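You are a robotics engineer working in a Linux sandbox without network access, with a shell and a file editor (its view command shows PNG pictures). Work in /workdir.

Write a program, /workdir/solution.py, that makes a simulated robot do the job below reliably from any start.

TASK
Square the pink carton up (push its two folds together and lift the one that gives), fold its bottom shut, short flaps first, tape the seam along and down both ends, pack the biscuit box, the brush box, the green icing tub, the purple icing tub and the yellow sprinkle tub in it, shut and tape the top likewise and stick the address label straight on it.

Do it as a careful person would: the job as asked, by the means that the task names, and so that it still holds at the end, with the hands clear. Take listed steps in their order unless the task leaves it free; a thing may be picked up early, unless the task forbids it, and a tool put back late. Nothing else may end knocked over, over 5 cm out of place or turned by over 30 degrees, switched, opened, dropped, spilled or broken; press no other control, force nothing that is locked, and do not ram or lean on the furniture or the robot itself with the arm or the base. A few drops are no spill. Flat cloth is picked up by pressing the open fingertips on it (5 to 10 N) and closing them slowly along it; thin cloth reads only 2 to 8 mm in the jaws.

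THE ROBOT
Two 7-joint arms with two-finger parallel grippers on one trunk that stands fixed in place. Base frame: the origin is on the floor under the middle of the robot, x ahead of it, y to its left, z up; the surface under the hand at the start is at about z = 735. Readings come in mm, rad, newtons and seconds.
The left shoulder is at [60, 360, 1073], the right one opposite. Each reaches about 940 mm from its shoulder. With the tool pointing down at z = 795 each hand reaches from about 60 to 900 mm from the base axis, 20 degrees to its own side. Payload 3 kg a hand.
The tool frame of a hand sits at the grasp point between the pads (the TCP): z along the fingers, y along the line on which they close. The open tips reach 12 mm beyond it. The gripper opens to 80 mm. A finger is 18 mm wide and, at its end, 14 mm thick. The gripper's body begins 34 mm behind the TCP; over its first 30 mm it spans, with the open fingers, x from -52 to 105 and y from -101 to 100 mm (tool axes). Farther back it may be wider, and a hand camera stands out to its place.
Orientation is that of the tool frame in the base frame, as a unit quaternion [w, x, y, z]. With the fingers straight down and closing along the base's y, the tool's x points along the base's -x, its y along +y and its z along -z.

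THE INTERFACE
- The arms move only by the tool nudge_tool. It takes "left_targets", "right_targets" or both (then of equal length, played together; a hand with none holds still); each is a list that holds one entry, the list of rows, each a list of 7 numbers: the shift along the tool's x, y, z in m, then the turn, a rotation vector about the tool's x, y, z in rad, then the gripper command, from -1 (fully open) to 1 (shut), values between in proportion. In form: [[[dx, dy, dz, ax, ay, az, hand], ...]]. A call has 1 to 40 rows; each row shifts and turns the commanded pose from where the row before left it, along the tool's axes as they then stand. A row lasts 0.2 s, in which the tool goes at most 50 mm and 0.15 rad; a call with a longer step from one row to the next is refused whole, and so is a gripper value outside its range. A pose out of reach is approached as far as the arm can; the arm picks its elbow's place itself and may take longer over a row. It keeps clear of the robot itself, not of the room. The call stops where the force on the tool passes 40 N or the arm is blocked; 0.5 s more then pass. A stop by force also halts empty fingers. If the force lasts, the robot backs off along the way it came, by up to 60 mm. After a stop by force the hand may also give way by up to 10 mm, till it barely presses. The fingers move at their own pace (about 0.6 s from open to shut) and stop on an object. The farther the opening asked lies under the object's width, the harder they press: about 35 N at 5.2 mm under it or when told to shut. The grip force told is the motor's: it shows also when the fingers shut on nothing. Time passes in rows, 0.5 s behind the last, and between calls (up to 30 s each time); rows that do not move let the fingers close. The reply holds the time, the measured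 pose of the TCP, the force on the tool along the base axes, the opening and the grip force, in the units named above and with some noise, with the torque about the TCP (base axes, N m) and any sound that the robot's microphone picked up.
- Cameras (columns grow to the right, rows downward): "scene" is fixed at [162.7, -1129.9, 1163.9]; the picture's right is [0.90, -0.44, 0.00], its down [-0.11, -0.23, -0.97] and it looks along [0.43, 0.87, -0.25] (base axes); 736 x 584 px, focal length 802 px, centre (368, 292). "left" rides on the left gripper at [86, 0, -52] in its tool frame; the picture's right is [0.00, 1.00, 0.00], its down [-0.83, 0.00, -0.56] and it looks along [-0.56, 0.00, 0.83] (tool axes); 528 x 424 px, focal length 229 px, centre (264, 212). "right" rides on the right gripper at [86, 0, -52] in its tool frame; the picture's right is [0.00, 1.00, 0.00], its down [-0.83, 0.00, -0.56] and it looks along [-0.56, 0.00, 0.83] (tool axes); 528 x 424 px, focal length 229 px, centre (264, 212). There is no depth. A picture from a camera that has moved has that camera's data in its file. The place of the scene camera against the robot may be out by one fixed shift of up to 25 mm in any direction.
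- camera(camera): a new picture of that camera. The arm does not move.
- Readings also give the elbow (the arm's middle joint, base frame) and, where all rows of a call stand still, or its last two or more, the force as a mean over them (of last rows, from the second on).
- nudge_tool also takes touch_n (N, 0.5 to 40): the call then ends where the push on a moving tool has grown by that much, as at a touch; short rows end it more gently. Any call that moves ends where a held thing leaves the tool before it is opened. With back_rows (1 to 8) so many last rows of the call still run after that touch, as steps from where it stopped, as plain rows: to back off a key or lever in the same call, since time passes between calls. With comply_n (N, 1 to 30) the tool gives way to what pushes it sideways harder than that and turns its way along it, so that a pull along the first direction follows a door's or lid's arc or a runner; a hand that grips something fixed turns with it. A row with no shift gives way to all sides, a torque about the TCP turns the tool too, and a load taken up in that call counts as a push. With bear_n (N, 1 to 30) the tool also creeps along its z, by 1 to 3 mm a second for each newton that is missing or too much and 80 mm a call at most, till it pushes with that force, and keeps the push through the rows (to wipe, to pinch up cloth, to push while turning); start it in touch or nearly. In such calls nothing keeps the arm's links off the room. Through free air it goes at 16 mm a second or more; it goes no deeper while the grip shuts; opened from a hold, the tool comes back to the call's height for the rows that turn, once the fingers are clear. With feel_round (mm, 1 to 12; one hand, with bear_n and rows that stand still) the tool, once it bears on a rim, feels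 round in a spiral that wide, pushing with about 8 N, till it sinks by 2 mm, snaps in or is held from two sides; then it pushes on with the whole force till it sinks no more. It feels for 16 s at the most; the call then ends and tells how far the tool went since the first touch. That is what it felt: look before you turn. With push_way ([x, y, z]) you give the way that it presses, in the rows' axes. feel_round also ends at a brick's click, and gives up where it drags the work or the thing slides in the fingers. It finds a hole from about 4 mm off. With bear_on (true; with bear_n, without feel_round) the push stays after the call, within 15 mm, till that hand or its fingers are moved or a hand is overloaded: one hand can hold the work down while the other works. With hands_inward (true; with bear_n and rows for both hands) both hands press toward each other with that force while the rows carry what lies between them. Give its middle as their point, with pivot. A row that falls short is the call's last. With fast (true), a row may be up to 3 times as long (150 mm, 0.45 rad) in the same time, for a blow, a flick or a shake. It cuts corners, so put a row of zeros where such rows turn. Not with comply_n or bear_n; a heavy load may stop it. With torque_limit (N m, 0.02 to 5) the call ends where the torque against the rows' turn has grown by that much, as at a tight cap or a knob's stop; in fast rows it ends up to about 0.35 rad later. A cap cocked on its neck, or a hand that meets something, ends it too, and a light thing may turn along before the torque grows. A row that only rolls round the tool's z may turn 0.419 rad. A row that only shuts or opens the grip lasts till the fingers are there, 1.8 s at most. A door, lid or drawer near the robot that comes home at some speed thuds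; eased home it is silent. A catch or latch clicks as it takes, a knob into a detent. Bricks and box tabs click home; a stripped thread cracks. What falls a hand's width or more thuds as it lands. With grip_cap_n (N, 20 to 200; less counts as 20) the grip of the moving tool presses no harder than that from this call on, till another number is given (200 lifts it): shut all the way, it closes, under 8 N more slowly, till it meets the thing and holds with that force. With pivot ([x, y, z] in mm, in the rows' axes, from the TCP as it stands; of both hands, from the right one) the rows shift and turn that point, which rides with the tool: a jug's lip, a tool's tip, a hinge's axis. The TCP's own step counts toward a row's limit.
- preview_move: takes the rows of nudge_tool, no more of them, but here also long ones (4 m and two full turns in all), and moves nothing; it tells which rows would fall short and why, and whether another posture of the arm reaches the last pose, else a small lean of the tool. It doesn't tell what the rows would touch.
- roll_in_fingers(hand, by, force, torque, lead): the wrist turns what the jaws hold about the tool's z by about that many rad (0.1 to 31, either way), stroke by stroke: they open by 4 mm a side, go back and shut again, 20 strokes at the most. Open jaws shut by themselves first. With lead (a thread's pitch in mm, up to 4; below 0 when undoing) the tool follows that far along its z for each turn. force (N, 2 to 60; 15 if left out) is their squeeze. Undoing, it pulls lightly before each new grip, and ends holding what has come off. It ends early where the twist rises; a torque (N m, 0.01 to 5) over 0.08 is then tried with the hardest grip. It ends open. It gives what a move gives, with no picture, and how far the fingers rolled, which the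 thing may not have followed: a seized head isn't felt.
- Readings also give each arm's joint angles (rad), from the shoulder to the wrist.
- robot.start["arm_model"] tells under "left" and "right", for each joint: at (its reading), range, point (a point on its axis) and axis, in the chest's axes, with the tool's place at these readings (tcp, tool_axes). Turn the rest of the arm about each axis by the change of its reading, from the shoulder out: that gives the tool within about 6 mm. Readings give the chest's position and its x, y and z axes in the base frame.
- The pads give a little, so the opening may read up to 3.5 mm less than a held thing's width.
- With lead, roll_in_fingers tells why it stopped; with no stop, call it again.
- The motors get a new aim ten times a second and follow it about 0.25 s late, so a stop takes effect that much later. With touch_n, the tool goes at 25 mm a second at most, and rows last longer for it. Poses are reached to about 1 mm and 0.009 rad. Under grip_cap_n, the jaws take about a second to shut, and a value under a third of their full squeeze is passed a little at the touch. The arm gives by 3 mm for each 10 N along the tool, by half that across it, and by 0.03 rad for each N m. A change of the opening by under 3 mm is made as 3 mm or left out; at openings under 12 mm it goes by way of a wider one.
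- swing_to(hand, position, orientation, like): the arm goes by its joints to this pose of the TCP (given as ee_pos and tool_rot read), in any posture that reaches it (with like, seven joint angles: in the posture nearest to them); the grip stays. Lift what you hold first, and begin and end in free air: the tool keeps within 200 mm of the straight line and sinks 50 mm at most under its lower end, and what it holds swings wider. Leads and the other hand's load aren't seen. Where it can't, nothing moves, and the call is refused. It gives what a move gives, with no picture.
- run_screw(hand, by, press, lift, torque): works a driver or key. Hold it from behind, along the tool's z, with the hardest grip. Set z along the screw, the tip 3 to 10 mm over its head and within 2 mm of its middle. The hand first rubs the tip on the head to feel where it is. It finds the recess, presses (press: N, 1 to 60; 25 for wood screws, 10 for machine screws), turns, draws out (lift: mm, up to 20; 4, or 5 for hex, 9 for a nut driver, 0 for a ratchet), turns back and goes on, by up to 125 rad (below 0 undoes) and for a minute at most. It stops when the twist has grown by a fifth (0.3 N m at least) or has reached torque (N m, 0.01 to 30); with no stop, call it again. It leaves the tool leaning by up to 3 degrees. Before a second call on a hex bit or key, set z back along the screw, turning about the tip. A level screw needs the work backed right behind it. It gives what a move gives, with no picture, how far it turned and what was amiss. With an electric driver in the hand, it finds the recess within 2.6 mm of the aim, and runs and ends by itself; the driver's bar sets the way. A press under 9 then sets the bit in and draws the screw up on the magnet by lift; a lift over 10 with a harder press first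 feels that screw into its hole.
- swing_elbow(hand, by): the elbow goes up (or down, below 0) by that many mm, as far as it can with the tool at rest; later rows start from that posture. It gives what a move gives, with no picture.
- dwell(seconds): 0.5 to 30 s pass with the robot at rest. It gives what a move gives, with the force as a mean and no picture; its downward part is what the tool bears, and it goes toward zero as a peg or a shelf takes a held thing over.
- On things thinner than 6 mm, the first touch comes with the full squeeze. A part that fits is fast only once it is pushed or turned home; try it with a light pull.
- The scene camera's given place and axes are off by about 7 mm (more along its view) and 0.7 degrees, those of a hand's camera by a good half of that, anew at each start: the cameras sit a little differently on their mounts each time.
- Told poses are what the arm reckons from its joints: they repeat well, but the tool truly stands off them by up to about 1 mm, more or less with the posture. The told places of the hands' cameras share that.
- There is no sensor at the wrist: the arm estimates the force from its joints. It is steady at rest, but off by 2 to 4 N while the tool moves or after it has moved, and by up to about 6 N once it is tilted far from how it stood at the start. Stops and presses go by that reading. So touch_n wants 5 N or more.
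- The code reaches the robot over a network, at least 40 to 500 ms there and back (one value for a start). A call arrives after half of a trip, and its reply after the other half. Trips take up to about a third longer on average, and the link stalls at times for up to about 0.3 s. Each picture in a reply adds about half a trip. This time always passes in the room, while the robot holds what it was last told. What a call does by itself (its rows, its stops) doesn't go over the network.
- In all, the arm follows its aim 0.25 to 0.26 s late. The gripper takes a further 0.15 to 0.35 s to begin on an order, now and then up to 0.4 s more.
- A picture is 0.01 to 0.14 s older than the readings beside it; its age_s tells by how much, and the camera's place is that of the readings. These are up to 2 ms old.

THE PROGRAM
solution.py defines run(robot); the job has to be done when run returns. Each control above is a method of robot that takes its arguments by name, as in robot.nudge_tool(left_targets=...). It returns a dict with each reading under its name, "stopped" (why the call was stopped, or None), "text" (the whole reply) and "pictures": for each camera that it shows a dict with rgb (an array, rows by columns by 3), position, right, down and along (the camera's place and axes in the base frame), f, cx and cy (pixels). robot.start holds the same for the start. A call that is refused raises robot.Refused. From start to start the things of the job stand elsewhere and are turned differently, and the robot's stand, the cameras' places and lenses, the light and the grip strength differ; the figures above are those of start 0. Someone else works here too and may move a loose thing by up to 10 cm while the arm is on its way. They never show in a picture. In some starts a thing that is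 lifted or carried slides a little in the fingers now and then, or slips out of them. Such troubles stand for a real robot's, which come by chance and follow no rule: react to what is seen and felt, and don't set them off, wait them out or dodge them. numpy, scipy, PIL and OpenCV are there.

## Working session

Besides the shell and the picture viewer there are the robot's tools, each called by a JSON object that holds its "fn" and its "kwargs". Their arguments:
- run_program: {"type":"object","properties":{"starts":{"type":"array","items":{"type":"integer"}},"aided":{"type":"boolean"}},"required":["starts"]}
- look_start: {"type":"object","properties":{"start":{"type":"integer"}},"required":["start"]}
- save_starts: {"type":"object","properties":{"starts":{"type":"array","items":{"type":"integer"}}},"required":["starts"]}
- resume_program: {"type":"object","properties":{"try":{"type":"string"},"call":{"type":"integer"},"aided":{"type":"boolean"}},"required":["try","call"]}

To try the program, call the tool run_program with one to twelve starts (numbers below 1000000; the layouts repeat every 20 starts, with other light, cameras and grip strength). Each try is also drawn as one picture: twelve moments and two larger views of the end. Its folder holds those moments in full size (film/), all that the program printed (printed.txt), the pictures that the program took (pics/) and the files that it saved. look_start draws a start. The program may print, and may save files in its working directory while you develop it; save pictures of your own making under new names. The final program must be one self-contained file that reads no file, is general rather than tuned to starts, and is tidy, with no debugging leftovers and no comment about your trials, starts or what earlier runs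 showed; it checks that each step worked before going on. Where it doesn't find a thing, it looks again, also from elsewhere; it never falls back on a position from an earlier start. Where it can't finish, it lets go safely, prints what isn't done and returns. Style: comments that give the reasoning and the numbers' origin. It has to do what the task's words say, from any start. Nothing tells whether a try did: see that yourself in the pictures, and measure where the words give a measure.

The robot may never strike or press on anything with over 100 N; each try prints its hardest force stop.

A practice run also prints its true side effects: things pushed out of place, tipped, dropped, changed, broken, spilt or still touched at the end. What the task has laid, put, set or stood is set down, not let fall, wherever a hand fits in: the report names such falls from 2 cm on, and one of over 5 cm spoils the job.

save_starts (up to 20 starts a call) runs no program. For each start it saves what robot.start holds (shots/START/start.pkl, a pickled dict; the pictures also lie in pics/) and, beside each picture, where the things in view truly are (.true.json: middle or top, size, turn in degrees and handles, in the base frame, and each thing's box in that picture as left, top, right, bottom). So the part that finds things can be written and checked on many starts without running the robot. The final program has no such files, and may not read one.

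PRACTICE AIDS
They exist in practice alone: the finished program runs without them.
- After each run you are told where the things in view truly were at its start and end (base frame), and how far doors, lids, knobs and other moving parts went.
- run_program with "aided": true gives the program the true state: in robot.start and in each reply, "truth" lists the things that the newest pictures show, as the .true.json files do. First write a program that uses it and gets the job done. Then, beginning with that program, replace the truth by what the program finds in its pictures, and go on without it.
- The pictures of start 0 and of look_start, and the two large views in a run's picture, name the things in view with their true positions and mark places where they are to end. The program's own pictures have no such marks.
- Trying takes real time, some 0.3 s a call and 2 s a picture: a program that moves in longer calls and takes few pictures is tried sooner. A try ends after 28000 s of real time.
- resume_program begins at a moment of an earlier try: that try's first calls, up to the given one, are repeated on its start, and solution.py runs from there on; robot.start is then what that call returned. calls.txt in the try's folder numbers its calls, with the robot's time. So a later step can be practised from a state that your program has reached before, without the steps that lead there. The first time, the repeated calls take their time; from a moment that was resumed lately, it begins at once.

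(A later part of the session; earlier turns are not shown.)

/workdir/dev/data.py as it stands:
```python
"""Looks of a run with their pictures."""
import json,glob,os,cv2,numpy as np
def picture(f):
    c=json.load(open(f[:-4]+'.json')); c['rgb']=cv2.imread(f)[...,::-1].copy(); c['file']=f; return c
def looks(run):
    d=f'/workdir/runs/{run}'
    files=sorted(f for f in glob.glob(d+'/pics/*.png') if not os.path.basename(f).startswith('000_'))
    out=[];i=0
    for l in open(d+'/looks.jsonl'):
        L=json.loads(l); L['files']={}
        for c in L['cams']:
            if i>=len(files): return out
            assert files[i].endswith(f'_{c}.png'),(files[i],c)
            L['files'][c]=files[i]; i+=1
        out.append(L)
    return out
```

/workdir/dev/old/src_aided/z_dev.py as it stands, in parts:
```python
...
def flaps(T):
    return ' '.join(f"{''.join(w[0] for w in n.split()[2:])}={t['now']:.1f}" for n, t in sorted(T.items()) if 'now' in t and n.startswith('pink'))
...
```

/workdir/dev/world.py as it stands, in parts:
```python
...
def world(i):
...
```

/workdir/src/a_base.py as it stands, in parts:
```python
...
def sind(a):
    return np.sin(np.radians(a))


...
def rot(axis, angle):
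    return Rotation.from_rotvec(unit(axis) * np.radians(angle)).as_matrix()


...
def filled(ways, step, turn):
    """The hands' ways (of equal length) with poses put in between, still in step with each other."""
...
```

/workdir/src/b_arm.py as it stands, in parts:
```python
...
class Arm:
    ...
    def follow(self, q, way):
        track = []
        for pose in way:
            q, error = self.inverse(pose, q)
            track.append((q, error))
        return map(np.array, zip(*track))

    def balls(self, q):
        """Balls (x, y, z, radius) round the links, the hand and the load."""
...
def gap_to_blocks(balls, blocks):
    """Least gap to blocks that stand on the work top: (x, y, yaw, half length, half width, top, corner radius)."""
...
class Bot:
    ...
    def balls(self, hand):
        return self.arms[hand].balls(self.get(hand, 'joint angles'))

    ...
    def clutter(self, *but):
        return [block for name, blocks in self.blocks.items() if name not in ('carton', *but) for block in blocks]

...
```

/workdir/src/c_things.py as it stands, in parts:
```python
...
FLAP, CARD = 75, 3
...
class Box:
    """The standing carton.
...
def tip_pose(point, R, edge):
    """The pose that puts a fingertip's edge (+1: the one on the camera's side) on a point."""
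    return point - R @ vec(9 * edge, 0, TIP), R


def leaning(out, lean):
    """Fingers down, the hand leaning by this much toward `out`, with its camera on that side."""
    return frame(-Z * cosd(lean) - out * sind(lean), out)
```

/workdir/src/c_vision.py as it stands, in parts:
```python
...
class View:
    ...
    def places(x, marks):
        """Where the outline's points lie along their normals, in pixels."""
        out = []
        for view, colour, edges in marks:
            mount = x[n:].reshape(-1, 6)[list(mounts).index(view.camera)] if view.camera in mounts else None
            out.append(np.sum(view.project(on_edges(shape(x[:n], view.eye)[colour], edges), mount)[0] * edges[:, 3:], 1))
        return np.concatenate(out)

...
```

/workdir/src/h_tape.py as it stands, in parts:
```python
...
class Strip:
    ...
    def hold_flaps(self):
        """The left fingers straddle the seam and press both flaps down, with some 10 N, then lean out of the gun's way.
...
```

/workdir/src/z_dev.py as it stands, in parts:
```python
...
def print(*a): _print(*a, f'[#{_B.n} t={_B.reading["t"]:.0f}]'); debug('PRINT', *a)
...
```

```bash
cd /workdir; cat src/a_base.py src/b_arm.py
```

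```text
import re
from collections import Counter, namedtuple
from contextlib import suppress
from functools import partial
from itertools import product

import cv2
import numpy as np
from scipy.spatial.transform import Rotation

X, Y, Z = np.eye(3)
DOWN = np.diag([-1.0, 1.0, -1.0])      # tool axes with the fingers straight down
HANDS = ('left', 'right')
CAMERAS = ('scene', *HANDS)


class Trouble(Exception):
    """A step has not gone as meant; whoever catches this looks again before going on."""


class Refusal(Trouble):
    """The robot has refused a call, and nothing has moved."""


# ---------------------------------------------------------------- geometry
# Lengths are mm and angles degrees. A pose is (position, matrix of axes); a way is a list of poses.

def vec(*v):
    return np.array(v, float)


def unit(v):
    return np.asarray(v, float) / np.linalg.norm(v)


def sind(a):
    return np.sin(np.radians(a))


def cosd(a):
    return np.cos(np.radians(a))


def wrap(angle, period=360):
    return (angle + period / 2) % period - period / 2


def rot(axis, angle):
    return Rotation.from_rotvec(unit(axis) * np.radians(angle)).as_matrix()


def frame(z, x):
    """Axes with this z, and with their x as near to the given one as can be."""
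    z = unit(z)
    x = unit(x - z * np.dot(x, z))
    return np.column_stack([x, np.cross(z, x), z])


def shifted(pose, by):
    return pose[0] + by, pose[1]


def slid(pose, slide):
    """The pose for a hand whose load has slid between the pads: along the tool's x and z, and about its y."""
    return pose[0] + pose[1] @ vec(slide[0], 0, slide[1]), pose[1] @ rot(Y, slide[2])


def steps_between(a, b, step, turn):
    """How many steps of at most `step` mm and `turn` rad lead from one pose to the other."""
    angle = Rotation.from_matrix(a[1].T @ b[1]).magnitude()
    return int(max(1, np.ceil(max(np.linalg.norm(b[0] - a[0]) / step, angle / turn) - 1e-6)))


def between(a, b, n):
    spin = Rotation.from_matrix(a[1].T @ b[1]).as_rotvec()
    return [(a[0] + (b[0] - a[0]) * k, a[1] @ Rotation.from_rotvec(spin * k).as_matrix())
            for k in np.arange(1, n + 1) / n]


def filled(ways, step, turn):
    """The hands' ways (of equal length) with poses put in between, still in step with each other."""
    out = {hand: [way[0]] for hand, way in ways.items()}
    for k in range(1, len(next(iter(ways.values())))):
        n = max(steps_between(way[k - 1], way[k], step, turn) for way in ways.values())
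        for hand, way in ways.items():
            out[hand] += between(way[k - 1], way[k], n)
    return out


def part(ways, start, stop=None):
    return {hand: way[start:stop] for hand, way in ways.items()}


def joined(stages):
    return {hand: [pose for ways in stages.values() for pose in ways[hand]] for hand in HANDS}


def paired(moments):
    """A list of (left pose, right pose) as the two hands' ways."""
    return {hand: [m[i] for m in moments] for i, hand in enumerate(HANDS)}


# ---------------------------------------------------------------- the arms

class Arm:
    """One arm's kinematics from robot.start['arm_model'], for many postures at once."""

    LINK_RADII = vec(65, 70, 60, 58, 36, 50, 55)       # upper arm, elbow, then along the forearm
    # Balls (x, y, z, radius; tool axes) that wrap the wrist, the gripper's body, its camera and the fingers.
    HAND = np.array([[0, 0, -240, 46], [0, 0, -207, 52], [0, 0, -160, 46], [0, 0, -115, 44]]
                    + [[0, y, -110, 28] for y in (-62, 62)] + [[0, y, -66, 33] for y in (-72, -36, 0, 36, 72)]
                    + [[86, 0, -52, 20], [55, 0, -78, 12], [-36, 0, -66, 18]] + [[0, y, -5, 18] for y in (-45, 45)], float)
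    WRIST, GRIPPER, FINGERS, LOAD = 7, 11, 21, 23      # where each part begins among the balls of the whole arm
    STRETCHED = vec(-9, -9, -9, 0.65, -9, -9, -9)      # with less bend in the elbow, under 3 mm of reach are left

    def __init__(self, model, chest, side):
        self.side = side
        self.zero, self.limits = np.array(model['at']), np.array(model['range'])
        self.points, self.axes = np.array(model['point']) + chest, np.array([unit(a) for a in model['axis']])
        self.tcp, self.tool = np.array(model['tcp']) + chest, np.array(model['tool_axes']).T
        self.cross = np.array([np.cross(np.eye(3), a) for a in self.axes])
        self.load = np.zeros((0, 4))                   # balls round what the hand holds

    def forward(self, q):
        d = (q - self.zero)[:, :, None, None]
        turns = np.eye(3) + np.sin(d) * self.cross + (1 - np.cos(d)) * (self.cross @ self.cross)
        R, t = np.tile(np.eye(3), (len(q), 1, 1)), np.zeros((len(q), 3))
        points, axes = np.empty((len(q), 7, 3)), np.empty((len(q), 7, 3))
        for i in range(7):
            points[:, i], axes[:, i] = R @ self.points[i] + t, R @ self.axes[i]
            R = R @ turns[:, i]
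            t = points[:, i] - R @ self.points[i]
        return R @ self.tcp + t, R @ self.tool, points, axes

    def inverse(self, pose, q, rounds=3):
        """Damped least-motion steps toward the pose, as the robot takes them; also the error left."""
        for k in range(rounds + 1):
            p, R, points, axes = self.forward(q)
            e = np.hstack([(pose[0] - p) / 300, Rotation.from_matrix(pose[1] @ R.transpose(0, 2, 1)).as_rotvec()])
            error = np.abs(e).max(1)
            if k == rounds or error.max() < 2e-3:
                return q, error
            J = np.concatenate([np.cross(axes, p[:, None] - points) / 300, axes], 2)
            dq = (J @ np.linalg.solve(J.transpose(0, 2, 1) @ J + 1e-3 * np.eye(6), e[..., None]))[..., 0]
            q = np.clip(q + dq * np.minimum(1, 0.4 / (np.abs(dq).max(1, keepdims=True) + 1e-9)), *self.limits.T)

    def postures(self, pose, now):
        """Distinct postures that reach the pose, from seeds near the present one and spread widely."""
        rng = np.random.default_rng(0)
        q = rng.uniform([-1.0, -0.6, -1.0, 1.2, -2.3, -0.3, -3.4], [1.4, 1.0, 1.0, 2.8, 2.3, 2.8, 1.9], (90, 7))
        q[0], q[1:20] = now, now + rng.normal(0, 0.3, (19, 7))
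        q, error = self.inverse(pose, np.clip(q, *self.limits.T), 40)
        kept = []
        for one in q[error < 3e-3]:
            if all(np.abs(one - other).max() > 0.12 for other in kept):
                kept.append(one)
        return np.array(kept).reshape(-1, 7)

    def follow(self, q, way):
        track = []
        for pose in way:
            q, error = self.inverse(pose, q)
            track.append((q, error))
        return map(np.array, zip(*track))

    def balls(self, q):
        """Balls (x, y, z, radius) round the links, the hand and the load."""
        p, R, points, axes = self.forward(q.reshape(-1, 7))
        elbow, wrist, beam = points[:, 3], points[:, 4], -self.side * 80 * axes[:, 5]
        forearm = 384 * np.sign(np.sum(axes[:, 4] * (wrist - elbow), 1, keepdims=True)) * axes[:, 4]
        links = np.stack([(points[:, 1] + 2 * points[:, 2]) / 3, elbow, wrist - 0.8 * forearm, wrist - 0.55 * forearm,
                          wrist - 0.28 * forearm + beam, wrist + beam, wrist], 1)
        carried = np.vstack([self.HAND, self.load])
        middles = np.concatenate([links, p[:, None] + carried[:, :3] @ R.transpose(0, 2, 1)], 1)
        radii = np.broadcast_to(np.r_[self.LINK_RADII, carried[:, 3]][:, None], (*middles.shape[:2], 1))
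        return np.concatenate([middles, radii], 2).reshape(*q.shape[:-1], -1, 4)


def gap_between(a, b, grippers=False):
    """Least gap between two arms' balls. Grippers and loads, placed on purpose, may be left out against each other."""
    a, b = a[..., :, None, :], b[..., None, :, :]
    gaps = np.linalg.norm(a[..., :3] - b[..., :3], axis=-1) - a[..., 3] - b[..., 3]
    if not grippers:
        gaps[..., Arm.GRIPPER:, Arm.GRIPPER:] = np.inf
    return gaps.min((-1, -2))


def gap_to_blocks(balls, blocks):
    """Least gap to blocks that stand on the work top: (x, y, yaw, half length, half width, top, corner radius)."""
    x, y, z, r = np.moveaxis(balls, -1, 0)
    gaps = np.full(x.shape, 500.0)
    for bx, by, yaw, length, width, top, corner in blocks:
        along, across = (x - bx) * cosd(yaw) + (y - by) * sind(yaw), (y - by) * cosd(yaw) - (x - bx) * sind(yaw)
        along, across = np.abs(along) - length + corner, np.abs(across) - width + corner
        aside = np.hypot(np.maximum(along, 0), np.maximum(across, 0)) + np.minimum(np.maximum(along, across), 0) - corner
        inside = np.minimum(np.maximum(aside, z - top), 0)
        gaps = np.minimum(gaps, np.hypot(np.maximum(aside, 0), np.maximum(z - top, 0)) + inside)
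    return (gaps - r).min(-1)


def hand_balls(way, opening):
    """Small balls over fingers, body, camera, back plate and wrist, at each pose of the way."""
    shape = np.array([[0, side * (opening / 2 + y), z, 9] for side in (1, -1) for y, z in ((6, 4), (9, -10), (14, -25))]
                     + [[x, y, z, r] for wide, z, r in ((14, -40, 6), (22, -70, 10), (18, -95, 10)) for x in (wide, -wide)
                        for y in np.linspace(r - 101, 101 - r, 11)]
                     + [[92, 0, -61, 21], [55, 0, -78, 10]] + [[-48, y, z, 5] for y in (14, -14) for z in (-55, -84)]
                     + Arm.HAND[Arm.HAND[:, 2] < -100].tolist())
    return np.vstack([np.c_[p + shape[:, :3] @ R.T, shape[:, 3]] for p, R in way])


def gap_to_room(balls, blocks):
    """Least gap to the wall on the left, to the trunk and, for the links, to what stands on the work top."""
    x, y, z, r = np.moveaxis(balls, -1, 0)
    links = (np.minimum(510 - y, z - TABLE) - r)[..., :Arm.WRIST]      # they stray from the plan by up to 25 mm
    return np.min([(np.minimum(535 - y, np.hypot(x + 20, y) - 115) - r).min(-1), links.min(-1),
                   gap_to_blocks(balls[..., :Arm.WRIST, :], blocks)], 0)


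def plan(arms, now, ways, blocks, stay=(), alone=False):
    """Postures to begin the ways in, best first, as (score, {hand: joint angles}).

    The robot keeps its posture along rows, so the start has to suit the whole way. The score is the
    least of: room to the joints' limits in rad, gaps in 100 mm, and a penalty for poses out of reach.
    Hands in `stay` keep the posture they have; with `alone` the other arm will be out of the way.
    """
    ways, found = filled(ways, 40, 0.15), {}
    for hand, arm in arms.items():
        if hand not in ways:
            found[hand] = now[hand][None], np.ones(1), np.zeros(1), arm.balls(now[hand][None])[None]
            continue
        q = now[hand][None] if hand in stay else arm.postures(ways[hand][0], now[hand])
        if not len(q):
            return []
        track, error = arm.follow(q, ways[hand])
        balls = arm.balls(track)
        room = np.minimum(track - np.maximum(arm.limits[:, 0], Arm.STRETCHED), arm.limits[:, 1] - track).min((0, 2))
        score = np.min([room - 10 * np.maximum(error.max(0) - 0.01, 0), gap_to_room(balls, blocks).min(0) / 100,
                        (balls[:, :, 1, 2].min(0) - 1050) / 300], 0)
        # A short swing that does not dip on its way from rest, a smooth track and an upright elbow are liked.
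        heights = arm.forward(np.linspace(arm.zero, q, 6).reshape(-1, 7))[0][:, 2].reshape(6, -1)
        cost = (0.02 * np.linalg.norm(q - now[hand], axis=1) + np.maximum(heights[::5].min(0) - heights.min(0) - 30, 0) / 300
                + 0.1 * np.abs(np.diff(track, axis=0, append=track[-1:])).max((0, 2))
                + 0.03 * np.abs(track[:, :, [0, 2]]).mean((0, 2)))
        best = np.argsort(cost - np.minimum(score, 0.35))[:12]
        found[hand] = q[best], score[best], cost[best], balls[::2, best]
    (ql, sl, cl, bl), (qr, sr, cr, br) = found['left'], found['right']
    apart = 1 if alone else gap_between(bl[:, :, None], br[:, None]).min(0) / 100
    scores = np.array(np.broadcast_arrays(sl[:, None], sr, apart))
    score = scores.min(0)
    merit = np.minimum(score, 0.3) + 0.5 * np.minimum(scores, 0.35).sum(0) - cl[:, None] - cr
    order = zip(*np.unravel_index(np.argsort(-merit, axis=None), merit.shape))
    return [(score[i, j], {'left': ql[i], 'right': qr[j]}) for i, j in order]


Hold = namedtuple('Hold', 'name place grip')       # a thing, where it stood, and the hand's pose that took it there
HOME = {'left': (vec(480, 300, 1140), DOWN), 'right': (vec(480, -300, 1140), DOWN)}     # with a view of the work
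PARK = {'left': (vec(580, 420, 1200), DOWN), 'right': (vec(580, -420, 1200), DOWN)}     # out of the other's way


def other(hand):
    return HANDS[hand == 'left']


class Bot:
    """The robot, moved by poses in the base frame, and what it knows of the work."""

    def __init__(self, robot):
        self.robot, self.reading, self.heard = robot, dict(robot.start), Counter()
        chest = np.array(robot.start['chest position'])
        self.arms = {hand: Arm(robot.start['arm_model'][hand], chest, side) for hand, side in zip(HANDS, (1, -1))}
        self.aim = {hand: self.pose(hand) for hand in HANDS}
        self.opening = {hand: 80 for hand in HANDS}
        self.mounts, self.casts, self.lessons = {camera: np.zeros(6) for camera in CAMERAS}, {}, 0
        self.tube = self.box = self.edge = None        # the carton lying or standing; the work top's near edge
        self.places, self.blocks = {}, {}              # what stands about, by name: (x, y, yaw) and the room it takes
        self.held, self.packed = {}, []                # a Hold by hand; what has gone into or onto the carton
        self.gun_place = None                          # where the tape gun is to be put back, while it is away

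    def get(self, hand, what):
        return np.array(self.reading[f'{hand}_{what}'], float)

    def pose(self, hand):
        w, x, y, z = self.get(hand, 'tool_rot')
        return self.get(hand, 'ee_pos'), Rotation.from_quat([x, y, z, w]).as_matrix()

    def balls(self, hand):
        return self.arms[hand].balls(self.get(hand, 'joint angles'))

    def call(self, control, **arguments):
        try:
            reply = getattr(self.robot, control)(**arguments)
        except self.robot.Refused as refusal:
            raise Refusal(f'{control} refused: {refusal}')
        self.reading.update(reply)
        for sounds in re.findall(r'heard: (.*)', reply['text']):
            self.heard.update(sounds.split(', '))
        if slip := re.search(r'(left|right) hand\): the held thing left', reply['stopped'] or ''):
            self.aim = {hand: self.pose(hand) for hand in HANDS}
            raise Trouble(f'the {self.unload(slip[1])} has slipped out of the hand')
        return reply

    def go(self, ways, step=40, turn=0.13, still=0, jaws=None, **options):
        """Follows the ways by rows of at most `step` mm and `turn` rad, then rests for `still` rows.

        Returns True where a touch that was asked for ended the move; any other stop is a Trouble.
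        """
        ways = filled({hand: [self.aim[hand], *way] for hand, way in ways.items()}, step, turn)
        rows = {}
        for hand, way in ways.items():
            way += way[-1:] * still
            if jaws is not None:
                self.opening[hand] = jaws
            rows[hand] = [[*map(float, R.T @ (q - p) / 1000), *map(float, Rotation.from_matrix(R.T @ Q).as_rotvec()),
                           float(1 - self.opening[hand] / 40)] for (p, R), (q, Q) in zip(way, way[1:])]
        for i in range(0, len(rows[hand]), 40):
            reply = self.call('nudge_tool', **{f'{hand}_targets': [rows[hand][i:i + 40]] for hand in ways}, **options)
            if reply['stopped'] or 'out of reach' in reply['text']:
                self.aim.update({hand: self.pose(hand) for hand in ways})
                if reply['stopped'] and 'touch_n' in options:
                    return True
                raise Trouble(reply['stopped'] or 'a pose was out of reach')
        self.aim.update({hand: way[-1] for hand, way in ways.items()})
        return False

    def move(self, hand, *way, **how):
        return self.go({hand: way}, **how)

    def shift(self, hand, by, **how):
        return self.move(hand, shifted(self.aim[hand], by), **how)

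    def jaws(self, hand, opening, still=4, **options):
        self.move(hand, self.aim[hand], jaws=opening, still=still, **options)

    def take(self, hand, name, width, balls):
        """Shuts the jaws on a thing; lets go again unless they read about its width. `balls` wrap it, in tool axes."""
        opening = self.opening[hand]
        self.jaws(hand, 0)
        if not -5 < self.get(hand, 'grip_width') - width < 3:          # the pads give by up to 3.5 mm
            self.jaws(hand, opening)
            raise Trouble(f'the {name} is not between the fingers')
        self.held[hand], self.arms[hand].load = Hold(name, self.places[name], self.aim[hand]), balls
        del self.blocks[name]

    def check_hold(self, hand):
        if self.get(hand, 'grip_width') < 8:
            raise Trouble(f'the {self.unload(hand)} has slipped out of the hand')

    def unload(self, hand):
        """Notes that the hand is empty, and tells what it held."""
        self.arms[hand].load = np.zeros((0, 4))
        return self.held.pop(hand).name if hand in self.held else 'load'

    def let_go(self, hand, opening):
        self.jaws(hand, opening)
        self.unload(hand)

    def drag(self, hand, start, end):
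        """Slides a flat thing under the two fingertips, which press on it with some 10 N."""
        self.move(hand, shifted(start, 20 * Z))
        if not self.move(hand, shifted(start, -6 * Z), step=4, touch_n=7):
            raise Trouble('the fingertips meet nothing')
        down = (self.aim[hand][0][2] - start[0][2] - 3.5) * Z
        self.move(hand, shifted(start, down), shifted(end, down), step=5, turn=0.03, still=2)
        self.move(hand, shifted(end, 200 * Z))

    def dwell(self, seconds):
        self.call('dwell', seconds=seconds)

    def clutter(self, *but):
        return [block for name, blocks in self.blocks.items() if name not in ('carton', *but) for block in blocks]

    def options(self, ways, **how):
        return plan(self.arms, {hand: self.get(hand, 'joint angles') for hand in HANDS}, ways, self.clutter(), **how)

    def score(self, ways, **how):
        options = self.options(ways, **how)
        return options[0][0] if options else -9

    def ready(self, ways, jaws=None, stay=(), alone=False):
        """Swings to the first poses of the ways, in postures that suit the whole of them."""
        options = self.options(ways, stay=stay, alone=alone)
        if not options:
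            raise Trouble('no posture reaches the place')
        movers = [hand for hand in ways if hand not in stay]
        if jaws is not None and any(self.opening[hand] != jaws for hand in movers):
            self.go({hand: [self.aim[hand]] for hand in movers}, jaws=jaws)
        refused = {hand: [] for hand in movers}
        for _, posture in options[:1] * 2 + options[:40]:          # the best posture is worth more than one route
            waiting = list(movers)
            while waiting:
                routes = [(*self.route(hand, ways[hand][0], posture[hand], refused[hand]), hand) for hand in waiting]
                gap, route, hand = max(routes, key=lambda r: r[0])
                if not all(r[1] for r in routes) or not all(self.leg(hand, *leg, gap, refused[hand]) for leg in route):
                    break
                waiting.remove(hand)
            else:
                return
        raise Trouble('the arms find no way to their places')

    def route(self, hand, pose, posture, refused):
        """The least gap on the best route there, and its swings as (pose, posture); none of them has been refused yet.

        A swing goes evenly by the joints. Where that is not clear, it is made higher up or by way of the rest pose.
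        """
        arm, now = self.arms[hand], self.get(hand, 'joint angles')
        neighbour, blocks = self.balls(other(hand)), self.clutter() + self.blocks.get('carton', [])

        def leg(pose, near):
            return pose, arm.inverse(pose, near[None], 20)[0][0]

        def gap(route):
            stops = [now] + [q for _, q in route]
            gaps = [25]
            for a, b in zip(stops, stops[1:]):
                track = np.linspace(a, b, 16)[1:-1]
                balls, heights = arm.balls(track), arm.forward(np.vstack([a, b, track]))[0][:, 2]
                gaps += [gap_to_blocks(balls, blocks).min(), gap_between(balls, neighbour, True).min(),
                         gap_to_room(balls, blocks).min() + 15, heights[2:].min() - heights[:2].min() + 60]
            return min(gaps)

        def untried(route):
            stops = [now] + [q for _, q in route]
            return all(np.abs(np.r_[a, b] - ends).max() > 0.1 for a, b in zip(stops, stops[1:]) for ends in refused)

        goal, rest = (pose, posture), leg(HOME[hand], arm.zero)
        up = leg(shifted(self.aim[hand], np.clip(1260 - self.aim[hand][0][2], 0, 110) * Z), now)
        over = leg(shifted(pose, 110 * Z), posture)
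        routes = [[rest, goal], [up, rest, goal]]
        if all(np.abs(posture - ends[7:]).max() > 0.5 for ends in refused):
            routes += [[goal], [up, goal]]
        routes += [[*route[:-1], over, goal] for route in routes]
        if np.abs(rest[1] - now).max() < 0.1:
            routes = [[leg for leg in route if leg is not rest] for route in routes]
        return max(((gap(route), route) for route in routes if untried(route)), key=lambda r: r[0] - 2 * len(r[1]),
                   default=(0, []))

    def leg(self, hand, pose, posture, gap, refused):
        """One leg of a route. The robot does not always find a distant posture: a clear leg is then made in short swings."""
        now = self.get(hand, 'joint angles')
        stops = np.linspace(now, posture, int(np.abs(posture - now).max() / 0.3) + 2)[1:]
        poses = [*zip(*self.arms[hand].forward(stops)[:2])][:-1] + [pose]
        if self.swing(hand, pose, posture) or gap > 10 and all(self.swing(hand, *stop) for stop in zip(poses, stops)):
            return True
        refused.append(np.r_[now, posture])
        return False

    def swing(self, hand, pose, posture):
        x, y, z, w = map(float, Rotation.from_matrix(pose[1]).as_quat())
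        try:
            reply = self.call('swing_to', hand=hand, position=pose[0].tolist(), orientation=[w, x, y, z],
                              like=posture.tolist())
        except Refusal:
            return False
        self.aim[hand] = self.pose(hand)
        if reply['stopped']:
            raise Trouble(reply['stopped'])
        return True

    def withdraw(self):
        """Lifts the hands straight up out of whatever they are in: empty ones first, and of those the higher one."""
        self.aim = {hand: self.pose(hand) for hand in HANDS}
        clear = max([TABLE + 200] + [block[5] + 70 for block in self.blocks.get('carton', [])])
        for _ in range(2):
            for hand in sorted(HANDS, key=lambda hand: (hand in self.held, -self.aim[hand][0][2])):
                with suppress(Trouble):                    # as high as it goes; the swing from there checks its way
                    self.lift(hand, clear + 130 * (hand in self.held))
            self.part_arms()

    def lift(self, hand, height):
        """Straight up toward this height, as far as the other arm leaves room."""
        arm, rises = self.arms[hand], np.arange(0, max(height - self.aim[hand][0][2], 0) + 10, 15)
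        track, _ = arm.follow(self.get(hand, 'joint angles')[None], [shifted(self.aim[hand], rise * Z) for rise in rises])
        gaps = gap_between(arm.balls(track[:, 0]), self.balls(other(hand)), True)
        if rise := rises[np.logical_and.accumulate(gaps > min(gaps[0] - 2, 10))][-1]:
            self.shift(hand, rise * Z, step=15)

    def part_arms(self):
        """Where the arms are too close for a swing, steps one hand at a time the way that frees them most."""
        def gaps(hand, by):
            arm, blocks = self.arms[hand], self.clutter() + self.blocks.get('carton', [])
            q, error = arm.inverse(shifted(self.aim[hand], by), self.get(hand, 'joint angles')[None], 10)
            balls = arm.balls(q[0])
            room = min(gap_to_blocks(balls, blocks), gap_to_room(balls, blocks), 20) - 1e3 * error[0]
            return gap_between(balls, self.balls(other(hand)), True), room

        def merit(hand, by):
            (apart, room), (_, before) = gaps(hand, by), gaps(hand, 0 * by)
            return apart + 2 * min(room - before, 0)

        steps = [(hand, 30 * unit(by)) for hand in HANDS for by in (X, -X, Y, -Y, Z, X + Z, Z - X, Y + Z, Z - Y)]
        for _ in range(8):
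            if gaps('left', 0 * Z)[0] < 35:
                with suppress(Trouble):
                    self.shift(*max(steps, key=lambda step: merit(*step)), step=10)

    def rest(self, places, *hands):
        """Swings the hands to their places of rest, HOME or PARK."""
        away = [hand for hand in hands or HANDS if steps_between(self.aim[hand], places[hand], 5, 0.1) > 1]
        if away:
            self.ready({hand: [places[hand]] for hand in away})

    def home(self, *hands):
        self.rest(HOME, *hands)

    def park(self, *hands):
        self.rest(PARK, *hands)
```

```bash
cd /workdir; for r in 166:470:482 144:470:483 147:434:444; do IFS=: read s a e <<<"$r"; echo "## $s"; grep -v "heard: rip" runs/084_start$s/log.txt | awk "/^#$a /{p=1} /^#$e /{p=0} p" | cut -c1-200; done
```

```text
## 166
#470 817s ready<lay R[ 485 -387 1204] F[-1 -1 -5] w21.9
#471 818s ready<lay R[ 475 -343 1216] F[-1 -1 -4] w21.9
#472 820s ready<lay R[ 463 -307 1195] F[-1 -1 -5] w21.9
#473 821s ready<lay R[ 447 -293 1152] F[-1  0 -6] w21.9
   ready score 0.07
#474 822s ready<lay R[ 447 -294 1153] F[-1 -1 -6] w21.9
   ready score 0.07
#475 824s ready<hold_flaps L[ 447  -18 1028] F[ 0  0 -1] w80.1
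   #477 carton [448. -93.  90.   1.  92.  92.  31.  36.] 0.85/333 err [ 1.2 -0.3 -0.1 -0.3] true [93. 94. 32. 36.] 
#478 826s hold_flaps<lay L[430 -18 956] F[-1  0  0] w80.1
#479 833s hold_flaps<lay L[448 -18 856] F[-2  0 13] w78.9
#480 836s hold_flaps<lay L[444 -10 856] F[-4 -1  7] w80.1
   >> the left forearm leant on something, up to 48 N
   >> stopped in row 12 (left hand): the arm was blocked (forearm on something outside); the commanded pose is now the measured one
#481 837s lift<withdraw L[443 -11 868] F[-4 -1  2] w80.1
   >> the left forearm leant on something, up to 39 N
   >> stopped in row 2 (left hand): the arm was blocked (hand on something outside); the commanded pose is now the measured one
## 144
#470 801s ready<lay R[ 516 -265 1147] F[ 1 -1 -4] w21.8
#471 802s ready<lay R[ 504 -258 1150] F[ 1 -2 -5] w21.8
#472 803s ready<lay R[ 492 -256 1153] F[ 2 -1 -4] w21.8
#473 806s ready<hold_flaps L[ 498   20 1029] F[1 0 0] w80.0
   #475 carton [497. -55.  89.   1.  92.  92.  28.  35.] 0.82/348 err [ 0.9  0.7 -0.2 -0.4] true [93. 94. 28. 35.] 
#476 808s hold_flaps<lay L[477  20 955] F[ 2 -1  1] w80.0
#477 815s hold_flaps<lay L[500  20 856] F[ 1  0 14] w79.1
#478 818s hold_flaps<lay L[497  30 856] F[0 1 9] w80.0
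   >> the left forearm leant on something, up to 29 N
   >> stopped in row 12 (left hand): the arm was blocked (forearm on something outside); the commanded pose is now the measured one
#479 819s lift<withdraw L[495  27 862] F[-2  1  5] w80.0
   >> the left forearm leant on something, up to 33 N
   >> stopped in row 2 (left hand): the arm was blocked (forearm on something outside); the commanded pose is now the measured one
#480 820s lift<withdraw L[495  26 866] F[-3  2  6] w80.0
   >> the left forearm leant on something, up to 15 N
   >> stopped in row 2 (left hand): the arm was blocked (hand on something outside); the commanded pose is now the measured one
   ready score 0.1
   route left 2 -35
#481 821s ready<rest L[491  39 858] F[-2  0  9] w80.0
   >> the left forearm leant on something, up to 15 N
   >> stopped (left hand): the force on the tool passed its limit at 56 N (the readings are from after the stop); the commanded pose is now the measured one
PRINT While taping the top: stopped (left hand): the force on the tool passed its limit at 56 N (the readings are from after the stop); the commanded pose is now the measured one.
#482 824s lift<withdraw L[492  39 976] F[-1  1  1] w80.0
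   ready score 0.1
   route left 1 -27
## 147
#434 824s ready<lay R[ 491 -257 1152] F[-1  0 -3] w22.0
#435 826s ready<hold_flaps L[ 488   18 1028] F[ 2 -2  0] w80.0
   #437 carton [490. -55.  90.   1.  92.  92.  32.  34.] 0.81/349 err [ 0.5  0.1  0.3 -0.4] true [96. 92. 32. 34.] 
#438 828s hold_flaps<lay L[472  21 955] F[ 3 -3  3] w80.0
#439 835s hold_flaps<lay L[491  21 857] F[ 1  0 13] w79.0
#440 839s hold_flaps<lay L[488  29 859] F[ 0 -2 10] w80.0
   >> the left forearm leant on something, up to 50 N
   >> stopped in row 12 (left hand): the arm was blocked (forearm on something outside); the commanded pose is now the measured one
#441 841s lift<withdraw L[488  29 978] F[ 1 -4  2] w80.0
   ready score 0.1
#442 845s ready<rest L[ 580  420 1200] F[ 1 -2  0] w80.0
#443 846s lay<seal R[ 492 -274 1153] F[-1  0 -3] w22.0
PRINT While taping the top: stopped in row 12 (left hand): the arm was blocked (forearm on something outside); the commanded pose is now the measured one.
   >> swing_to refused: it found no way there; nothing moved
```

```bash
cd /workdir; ls runs/084_start166 runs/084_start166/film; cat src/z_dev.py | cut -c1-200 | head -70; grep -n "" runs/084_start166/calls.txt | sed -n 478,484p | cut -c1-300
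```

```text
runs/084_start166:
calls.txt
film
film.png
log.txt
looks.jsonl
pics
printed.txt
solution.py

runs/084_start166/film:
00_0s.png
01_85s.png
02_184s.png
03_370s.png
04_477s.png
05_624s.png
06_701s.png
07_794s.png
08_900s.png
09_974s.png
10_1056s.png
11_1142s.png


# ---- development only
import json, time, traceback
np.set_printoptions(precision=1, suppress=True, linewidth=200)
_LOG = open('log.txt', 'w'); _LOOKS = open('looks.jsonl', 'w')
def debug(*a):
    _LOG.write(' '.join(str(x) for x in a) + '\n'); _LOG.flush()
_print = print
def print(*a): _print(*a, f'[#{_B.n} t={_B.reading["t"]:.0f}]'); debug('PRINT', *a)
def _wrap(owner, name):
    def deco(new):
        old = owner[name] if isinstance(owner, dict) else getattr(owner, name)
        f = lambda *a, **k: new(old, *a, **k)
        owner.__setitem__(name, f) if isinstance(owner, dict) else setattr(owner, name, f)
    return deco
G = globals()
@_wrap(Bot, '__init__')
def _(old, self, robot):
    global _B
    old(self, robot); self.truth = {}; self.n = 0; self.step = ''; _B = self
@_wrap(Bot, 'call')
def _(old, b, control, **kw):
    try: rep = old(b, control, **kw)
    except Trouble as e:
        debug('   >>', str(e)[:200]); raise
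    b.n += 1
    for t in rep.get('truth') or []: b.truth[t['name']] = t
    if control != 'camera':
        hs = [h for h in HANDS if h + '_targets' in kw or kw.get('hand') == h]
        where = '<'.join(f.name for f in traceback.extract_stack()[::-1] if f.name not in ('_', '<lambda>', 'call', 'go', 'move', 'shift', 'run', 'carry_out', '<genexpr>', 'swing', 'leg'))
        debug(f"#{b.n} {b.reading['t']:.0f}s", '<'.join(where.split('<')[:2]), *(f"{h[0].upper()}{b.get(h,'ee_pos').round().astype(int)} F{b.get(h,'contact_force').round().astype(int)} w{b.get(h,'grip
    for l in rep['text'].split('\n'):
        if not any(l.startswith(k) for k in ('t:', 'left_', 'right_', 'chest', 'left joints', 'right joints', 'taken', 'hardest press', 'stops so far')): debug('   >>', l[:300])
    return rep
@_wrap(Bot, 'route')
def _(old, b, hand, *a):
    gap, route = old(b, hand, *a)
    if gap < 12: debug('   route', hand, len(route), round(gap))
    return gap, route
@_wrap(Bot, 'ready')
def _(old, b, ways, jaws=None, **k):
    s = b.score(ways, **k)
    if s < 0.12: debug('   ready score', round(s, 2))
    return old(b, ways, jaws, **k)
@_wrap(G, 'look')
def _(old, b, *cams, **k):
    b.truth = {}; V = old(b, *cams, **k)
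    _LOOKS.write(json.dumps({'n': b.n, 'kind': traceback.extract_stack()[-3].name, 'step': b.step, 'cams': cams or CAMERAS, 'truth': b.truth, 'mounts': b.mounts,
                             'reading': {k: v for k, v in b.reading.items() if k.startswith(('left_', 'right_')) or k == 't'}}, default=lambda a: np.asarray(a).tolist()) + '\n'); _LOOKS.flush()
    return V
_FITS = []
@_wrap(G, 'fit')
def _(old, *a, **k):
    r = old(*a, **k); _FITS.append(f'{r[1]:.2f}/{r[2]}'); return r
def _fits():
    s = ' '.join(_FITS); _FITS.clear(); return s
def true_carton(T, standing):
    th = ([T[n]['now'] for n in T if n.endswith(('left wall', 'right wall'))] + [180 - T[n]['now'] for n in T if n.endswith('back wall')] + [np.nan])[0]
    if 'pink carton' not in T: return None
    c = T['pink carton']; a = vec(cosd(c['yaw']), sind(c['yaw']), 0)
    if not standing: return vec(*(vec(*c['centre']) - 105 * a)[:2], c['yaw'], th)
    up = c['centre'][2] < 845; t0 = 90 if np.isnan(th) else th; n = np.cross(Z, a) * (-1 if up else 1)
    C = vec(*c['centre']) + n * (1.5 + 75 * sind(t0)) + a * 75 * cosd(t0); box = Box(C[0], C[1], c['yaw'], up, 0, [np.nan] * 4)
    for name, t in T.items():
        if name.endswith('top flap' if up else 'bottom flap'):
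            d = vec(*t['pivot']) - box.rim
            box.flaps[('left' if d @ box.s > 0 else 'right') if abs(d @ box.s) > 50 else ('far' if d @ box.f > 0 else 'near')] = t['now']
    box.skew = (90 - th) * np.sign((a @ box.s) * (n @ box.f)); return box.numbers()
@_wrap(G, 'find_carton')
478:478 826.1 s nudge_tool
479:479 832.7 s nudge_tool
480:480 835.7 s nudge_tool
481:481 836.8 s nudge_tool
482:482 838.8 s nudge_tool
483:483 842.2 s swing_to
484:484 843.0 s nudge_tool
```

```bash
cd /workdir; cat > /tmp/a16.py <<'EOF'
exec(open('/workdir/dev/world.py').read()); exec(open('/workdir/dev/data.py').read())
np.set_printoptions(precision=2)
import sys
def hold_way(box):
    off = max(51 - FLAP * sind(min(box.flaps['far'], box.flaps['near']) - 2), 0)
    return [tip_pose(box.top + 82 * box.s + across * box.f + up * Z, rot(box.s, roll) @ leaning(box.s, lean), 1)
                    for across, up, roll, lean in ((0, 173, 0, 10), (-off, 100, -18, 10), (-off, 66, -18, 10),
                                                   (off, 55, -18, 10), (off / 2, 38, 0, 10), (0, 23, 0, 10),
                                                   (0, -5, 0, 10), (0, -7, 0, 30), (0, -7, 0, 58))]
for run in sorted(glob.glob('/workdir/runs/08[4]_start*')+glob.glob('/workdir/runs/078_start*')):
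    run=run.split('/')[-1]; i=int(run.split('start')[1]); 
    log=open(f'/workdir/runs/{run}/log.txt').read()
    for m in re.finditer(r'ready<hold_flaps.*\n\s+#(\d+) carton \[([^\]]*)\].*\n(.*\n.*\n.*\n.*\n)',log):
        n=int(m[1]); nums=np.array(m[2].split(),float); L=[L for L in looks(run) if L['n']==n][0]
        b=world(i%20); box=Box(*nums[:3],'top' in L['step'],nums[3],nums[4:]); q=np.array(L['reading']['left_joint angles'])
        arm=b.arms['left']; way=filled({'left':hold_way(box)},10,0.05)['left']; track,_=arm.follow(q[None],way); B=arm.balls(track[-1,0])
        print(run,n,'LEANT' if 'leant' in m[3] else '     ',nums[:2],'q',track[-1,0],'elbow',B[1,:3].round(),'maxy',(B[:11,1]+B[:11,3]).max().round(),'gapblk',gap_to_blocks(B[:11],b.clutter()).round(),'wrist',B[6,:3].round(),B[5,:3].round(), 'label',b.places['label'].round())
EOF
python3 /tmp/a16.py
```

```text
078_start130 113       [511. -44.] q [-0.13  0.24  0.59  2.36  1.57  0.73 -2.45] elbow [ 207.  333. 1363.] maxy 432.0 gapblk 172.0 wrist [ 443.  180. 1089.] [ 506.  156. 1132.] label [662. 273.   8.]
078_start130 436       [510. -55.] q [-0.22  0.53  0.7   2.27  1.52  0.6  -2.6 ] elbow [ 280.  356. 1315.] maxy 449.0 gapblk 109.0 wrist [ 465.  168. 1023.] [ 533.  147. 1058.] label [662. 273.   8.]
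078_start131 162       [570. -46.] q [-0.06  0.38  0.47  2.17  1.4   0.76 -2.35] elbow [ 246.  334. 1340.] maxy 430.0 gapblk 165.0 wrist [ 503.  184. 1084.] [ 560.  154. 1132.] label [695. 291.  -7.]
078_start131 483       [581. -55.] q [-0.08  0.61  0.5   2.04  1.32  0.71 -2.43] elbow [ 303.  340. 1290.] maxy 435.0 gapblk 103.0 wrist [ 532.  175. 1016.] [ 591.  145. 1060.] label [695. 291.  -7.]
078_start132 117       [509. -47.] q [-0.13  0.26  0.58  2.34  1.5   0.76 -2.43] elbow [ 213.  334. 1360.] maxy 432.0 gapblk 185.0 wrist [ 451.  181. 1088.] [ 512.  153. 1133.] label [770. 215.   4.]
078_start133 114       [509. -45.] q [-0.12  0.25  0.58  2.36  1.55  0.74 -2.45] elbow [ 208.  333. 1363.] maxy 431.0 gapblk 177.0 wrist [ 445.  180. 1089.] [ 507.  156. 1132.] label [711. 234.  26.]
078_start133 454       [475. -77.] q [-0.6   0.87  1.18  2.33  1.29  0.2  -2.58] elbow [ 319.  444. 1253.] maxy 515.0 gapblk 105.0 wrist [ 432.  148. 1022.] [ 500.  124. 1058.] label [711. 234.  26.]
078_start134 188       [440. -73.] q [ 0.29  0.11  0.29  2.5   1.77  0.76 -2.51] elbow [ 161.  305. 1379.] maxy 419.0 gapblk 147.0 wrist [ 381.  151. 1092.] [ 446.  128. 1132.] label [530. 245.   0.]
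078_start134 584       [439. -55.] q [-0.18  0.39  0.69  2.44  1.71  0.66 -2.74] elbow [ 246.  340. 1341.] maxy 439.0 gapblk 74.0 wrist [ 408.  166. 1028.] [ 481.  148. 1055.] label [530. 245.   0.]
078_start135 122       [506. -88.] q [-0.34  0.4   0.92  2.29  1.49  0.55 -2.42] elbow [ 241.  355. 1345.] maxy 452.0 gapblk 144.0 wrist [ 444.  139. 1088.] [ 505.  112. 1133.] label [619. 203.  -3.]
078_start137 155       [572. -45.] q [-0.09  0.39  0.5   2.15  1.36  0.77 -2.34] elbow [ 250.  338. 1337.] maxy 432.0 gapblk 179.0 wrist [ 508.  186. 1083.] [ 564.  156. 1132.] label [748. 240.  18.]
078_start137 260       [574. -46.] q [-0.11  0.4   0.52  2.15  1.35  0.76 -2.33] elbow [ 253.  340. 1336.] maxy 434.0 gapblk 178.0 wrist [ 510.  185. 1083.] [ 565.  155. 1132.] label [748. 240.  18.]
078_start137 606       [576. -54.] q [-0.14  0.62  0.58  2.07  1.33  0.66 -2.45] elbow [ 303.  350. 1291.] maxy 442.0 gapblk 117.0 wrist [ 524.  174. 1016.] [ 584.  146. 1060.] label [748. 240.  18.]
078_start138 125       [441. -76.] q [ 0.3   0.11  0.29  2.49  1.77  0.76 -2.51] elbow [ 163.  304. 1378.] maxy 418.0 gapblk 159.0 wrist [ 381.  148. 1092.] [ 447.  125. 1132.] label [551. 240. -23.]
078_start138 453       [455. -80.] q [-0.31  0.53  0.89  2.36  1.72  0.49 -2.76] elbow [ 275.  362. 1319.] maxy 458.0 gapblk 96.0 wrist [ 419.  139. 1029.] [ 493.  125. 1054.] label [551. 240. -23.]
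078_start139 125       [482. -43.] q [ 0.02  0.17  0.45  2.43  1.6   0.79 -2.47] elbow [ 187.  322. 1371.] maxy 424.0 gapblk 176.0 wrist [ 424.  183. 1090.] [ 487.  158. 1132.] label [601. 339.  14.]
078_start139 438       [440. -58.] q [-0.08  0.38  0.6   2.43  1.69  0.7  -2.71] elbow [ 243.  328. 1342.] maxy 431.0 gapblk 122.0 wrist [ 411.  164. 1027.] [ 483.  144. 1055.] label [601. 339.  14.]
078_start141 125       [459. -36.] q [ 0.14  0.12  0.32  2.49  1.62  0.83 -2.5 ] elbow [ 170.  318. 1378.] maxy 421.0 gapblk 187.0 wrist [ 406.  190. 1091.] [ 470.  165. 1132.] label [575. 345. -18.]
078_start141 477       [445. -47.] q [-0.04  0.35  0.54  2.44  1.7   0.73 -2.72] elbow [ 238.  326. 1345.] maxy 428.0 gapblk 130.0 wrist [ 412.  174. 1027.] [ 485.  156. 1055.] label [575. 345. -18.]
078_start146 119       [441. -46.] q [ 0.2   0.08  0.31  2.53  1.7   0.81 -2.52] elbow [ 157.  315. 1381.] maxy 422.0 gapblk 153.0 wrist [ 385.  179. 1092.] [ 451.  155. 1132.] label [560. 237.  23.]
084_start140 119       [512. -44.] q [-0.14  0.25  0.59  2.35  1.54  0.74 -2.44] elbow [ 210.  334. 1362.] maxy 432.0 gapblk 211.0 wrist [ 447.  181. 1089.] [ 509.  156. 1133.] label [811. 202.   6.]
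084_start140 449       [513. -55.] q [-0.25  0.54  0.73  2.26  1.49  0.59 -2.59] elbow [ 283.  361. 1312.] maxy 452.0 gapblk 154.0 wrist [ 467.  168. 1023.] [ 535.  146. 1058.] label [811. 202.   6.]
084_start142 118       [502. -44.] q [-0.09  0.24  0.54  2.36  1.52  0.78 -2.44] elbow [ 206.  331. 1363.] maxy 429.0 gapblk 188.0 wrist [ 445.  184. 1089.] [ 506.  156. 1133.] label [630. 345.   0.]
084_start142 476       [509. -56.] q [-0.15  0.5   0.62  2.26  1.51  0.65 -2.59] elbow [ 276.  344. 1318.] maxy 440.0 gapblk 126.0 wrist [ 467.  168. 1023.] [ 535.  145. 1058.] label [630. 345.   0.]
084_start143 121       [512. -44.] q [-0.13  0.25  0.58  2.35  1.54  0.74 -2.44] elbow [ 210.  334. 1362.] maxy 432.0 gapblk 185.0 wrist [ 447.  181. 1089.] [ 509.  156. 1133.] label [728. 268.  -9.]
084_start143 503       [514. -53.] q [-0.21  0.53  0.67  2.25  1.48  0.62 -2.58] elbow [ 281.  355. 1313.] maxy 447.0 gapblk 124.0 wrist [ 471.  172. 1022.] [ 538.  148. 1059.] label [728. 268.  -9.]
084_start143 549       [515. -51.] q [-0.13  0.5   0.58  2.24  1.47  0.68 -2.57] elbow [ 277.  343. 1316.] maxy 438.0 gapblk 123.0 wrist [ 475.  175. 1022.] [ 542.  149. 1059.] label [728. 268.  -9.]
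084_start144 120       [507. -45.] q [-0.12  0.24  0.58  2.36  1.55  0.74 -2.45] elbow [ 207.  333. 1363.] maxy 431.0 gapblk 212.0 wrist [ 443.  180. 1089.] [ 505.  155. 1132.] label [744. 262.  28.]
084_start144 475 LEANT [497. -55.] q [-0.79  1.12  1.21  2.43  0.33  0.05 -1.88] elbow [ 323.  518. 1186.] maxy 588.0 gapblk 157.0 wrist [417. 196. 981.] [ 441.  155. 1046.] label [744. 262.  28.]
084_start144 528       [500. -55.] q [-0.16  0.5   0.63  2.27  1.47  0.67 -2.59] elbow [ 275.  346. 1318.] maxy 441.0 gapblk 162.0 wrist [ 465.  171. 1023.] [ 532.  145. 1058.] label [744. 262.  28.]
084_start147 115       [510. -42.] q [-0.11  0.25  0.56  2.35  1.52  0.76 -2.44] elbow [ 210.  333. 1362.] maxy 431.0 gapblk 162.0 wrist [ 449.  185. 1089.] [ 511.  158. 1132.] label [636. 270. -27.]
084_start147 437 LEANT [490. -55.] q [-0.71  0.97  1.23  2.38  1.03  0.12 -2.41] elbow [ 319.  482. 1230.] maxy 552.0 gapblk 111.0 wrist [ 431.  174. 1014.] [ 491.  145. 1060.] label [636. 270. -27.]
084_start147 485 LEANT [493. -54.] q [-0.8   1.11  1.21  2.44  0.38  0.04 -1.92] elbow [ 322.  517. 1188.] maxy 587.0 gapblk 110.0 wrist [415. 195. 984.] [ 441.  154. 1048.] label [636. 270. -27.]
084_start147 530 LEANT [514. -32.] q [-0.85  1.13  1.21  2.45  0.33  0.01 -1.87] elbow [ 314.  533. 1183.] maxy 603.0 gapblk 99.0 wrist [417. 213. 981.] [ 443.  174. 1046.] label [636. 270. -27.]
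084_start147 588 LEANT [501. -55.] q [-0.79  1.12  1.2   2.42  0.33  0.06 -1.87] elbow [ 324.  517. 1185.] maxy 587.0 gapblk 108.0 wrist [421. 196. 981.] [ 444.  155. 1046.] label [636. 270. -27.]
084_start147 633       [521. -33.] q [-0.26  0.51  0.69  2.28  1.52  0.62 -2.61] elbow [ 277.  364. 1317.] maxy 452.0 gapblk 96.0 wrist [ 469.  188. 1023.] [ 538.  169. 1058.] label [636. 270. -27.]
084_start151 133       [572. -42.] q [-0.08  0.37  0.48  2.18  1.41  0.75 -2.35] elbow [ 245.  336. 1341.] maxy 431.0 gapblk 164.0 wrist [ 501.  186. 1084.] [ 559.  158. 1132.] label [695. 291.  -7.]
084_start151 490       [565. -52.] q [-0.13  0.58  0.57  2.11  1.39  0.66 -2.49] elbow [ 296.  347. 1298.] maxy 440.0 gapblk 110.0 wrist [ 511.  174. 1018.] [ 575.  149. 1060.] label [695. 291.  -7.]
084_start152 122       [512. -44.] q [-0.14  0.25  0.59  2.35  1.54  0.74 -2.44] elbow [ 210.  334. 1362.] maxy 432.0 gapblk 185.0 wrist [ 447.  181. 1089.] [ 509.  156. 1133.] label [770. 215.   4.]
084_start152 468       [516. -53.] q [-0.19  0.52  0.65  2.24  1.48  0.63 -2.58] elbow [ 281.  352. 1314.] maxy 445.0 gapblk 122.0 wrist [ 473.  172. 1022.] [ 540.  148. 1059.] label [770. 215.   4.]
084_start153 112       [510. -46.] q [-0.13  0.24  0.6   2.36  1.57  0.73 -2.45] elbow [ 207.  333. 1363.] maxy 432.0 gapblk 177.0 wrist [ 442.  178. 1089.] [ 505.  154. 1132.] label [711. 234.  26.]
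084_start153 469       [472. -77.] q [-0.35  0.59  0.9   2.31  1.52  0.48 -2.65] elbow [ 288.  375. 1307.] maxy 466.0 gapblk 106.0 wrist [ 438.  146. 1025.] [ 508.  124. 1057.] label [711. 234.  26.]
084_start154 118       [444. -78.] q [ 0.23  0.13  0.35  2.47  1.74  0.76 -2.5 ] elbow [ 169.  305. 1376.] maxy 419.0 gapblk 148.0 wrist [ 388.  147. 1091.] [ 452.  123. 1132.] label [530. 245.   0.]
084_start154 567       [441. -68.] q [-0.22  0.45  0.76  2.4   1.64  0.62 -2.71] elbow [ 258.  346. 1332.] maxy 445.0 gapblk 79.0 wrist [ 415.  155. 1027.] [ 487.  133. 1056.] label [530. 245.   0.]
084_start155 130       [442. -94.] q [ 0.17  0.15  0.46  2.46  1.82  0.7  -2.52] elbow [ 171.  304. 1375.] maxy 420.0 gapblk 177.0 wrist [ 379.  128. 1092.] [ 446.  107. 1132.] label [619. 203.  -3.]
084_start155 477       [451. -53.] q [-0.07  0.38  0.57  2.41  1.66  0.71 -2.69] elbow [ 246.  329. 1340.] maxy 431.0 gapblk 99.0 wrist [ 421.  170. 1026.] [ 492.  149. 1056.] label [619. 203.  -3.]
084_start156 118       [506. -24.] q [-0.05  0.2   0.46  2.39  1.54  0.8  -2.46] elbow [ 197.  331. 1368.] maxy 427.0 gapblk 172.0 wrist [ 442.  201. 1089.] [ 505.  177. 1132.] label [665. 294. -12.]
084_start156 466       [440. -45.] q [-0.14  0.36  0.64  2.46  1.73  0.69 -2.74] elbow [ 239.  336. 1345.] maxy 436.0 gapblk 127.0 wrist [ 406.  175. 1028.] [ 479.  159. 1054.] label [665. 294. -12.]
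084_start166 125       [442. -44.] q [ 0.21  0.08  0.31  2.54  1.72  0.8  -2.52] elbow [ 155.  315. 1382.] maxy 422.0 gapblk 153.0 wrist [ 383.  179. 1092.] [ 449.  157. 1132.] label [560. 237.  23.]
084_start166 477 LEANT [448. -93.] q [-0.71  1.18  1.29  2.49  0.65 -0.15 -2.12] elbow [ 340.  496. 1172.] maxy 566.0 gapblk 102.0 wrist [373. 146. 998.] [ 415.  110. 1056.] label [560. 237.  23.]
084_start166 523       [448. -92.] q [-0.2   0.5   0.8   2.35  1.74  0.53 -2.75] elbow [ 268.  342. 1324.] maxy 445.0 gapblk 102.0 wrist [ 414.  128. 1028.] [ 488.  112. 1054.] label [560. 237.  23.]
```

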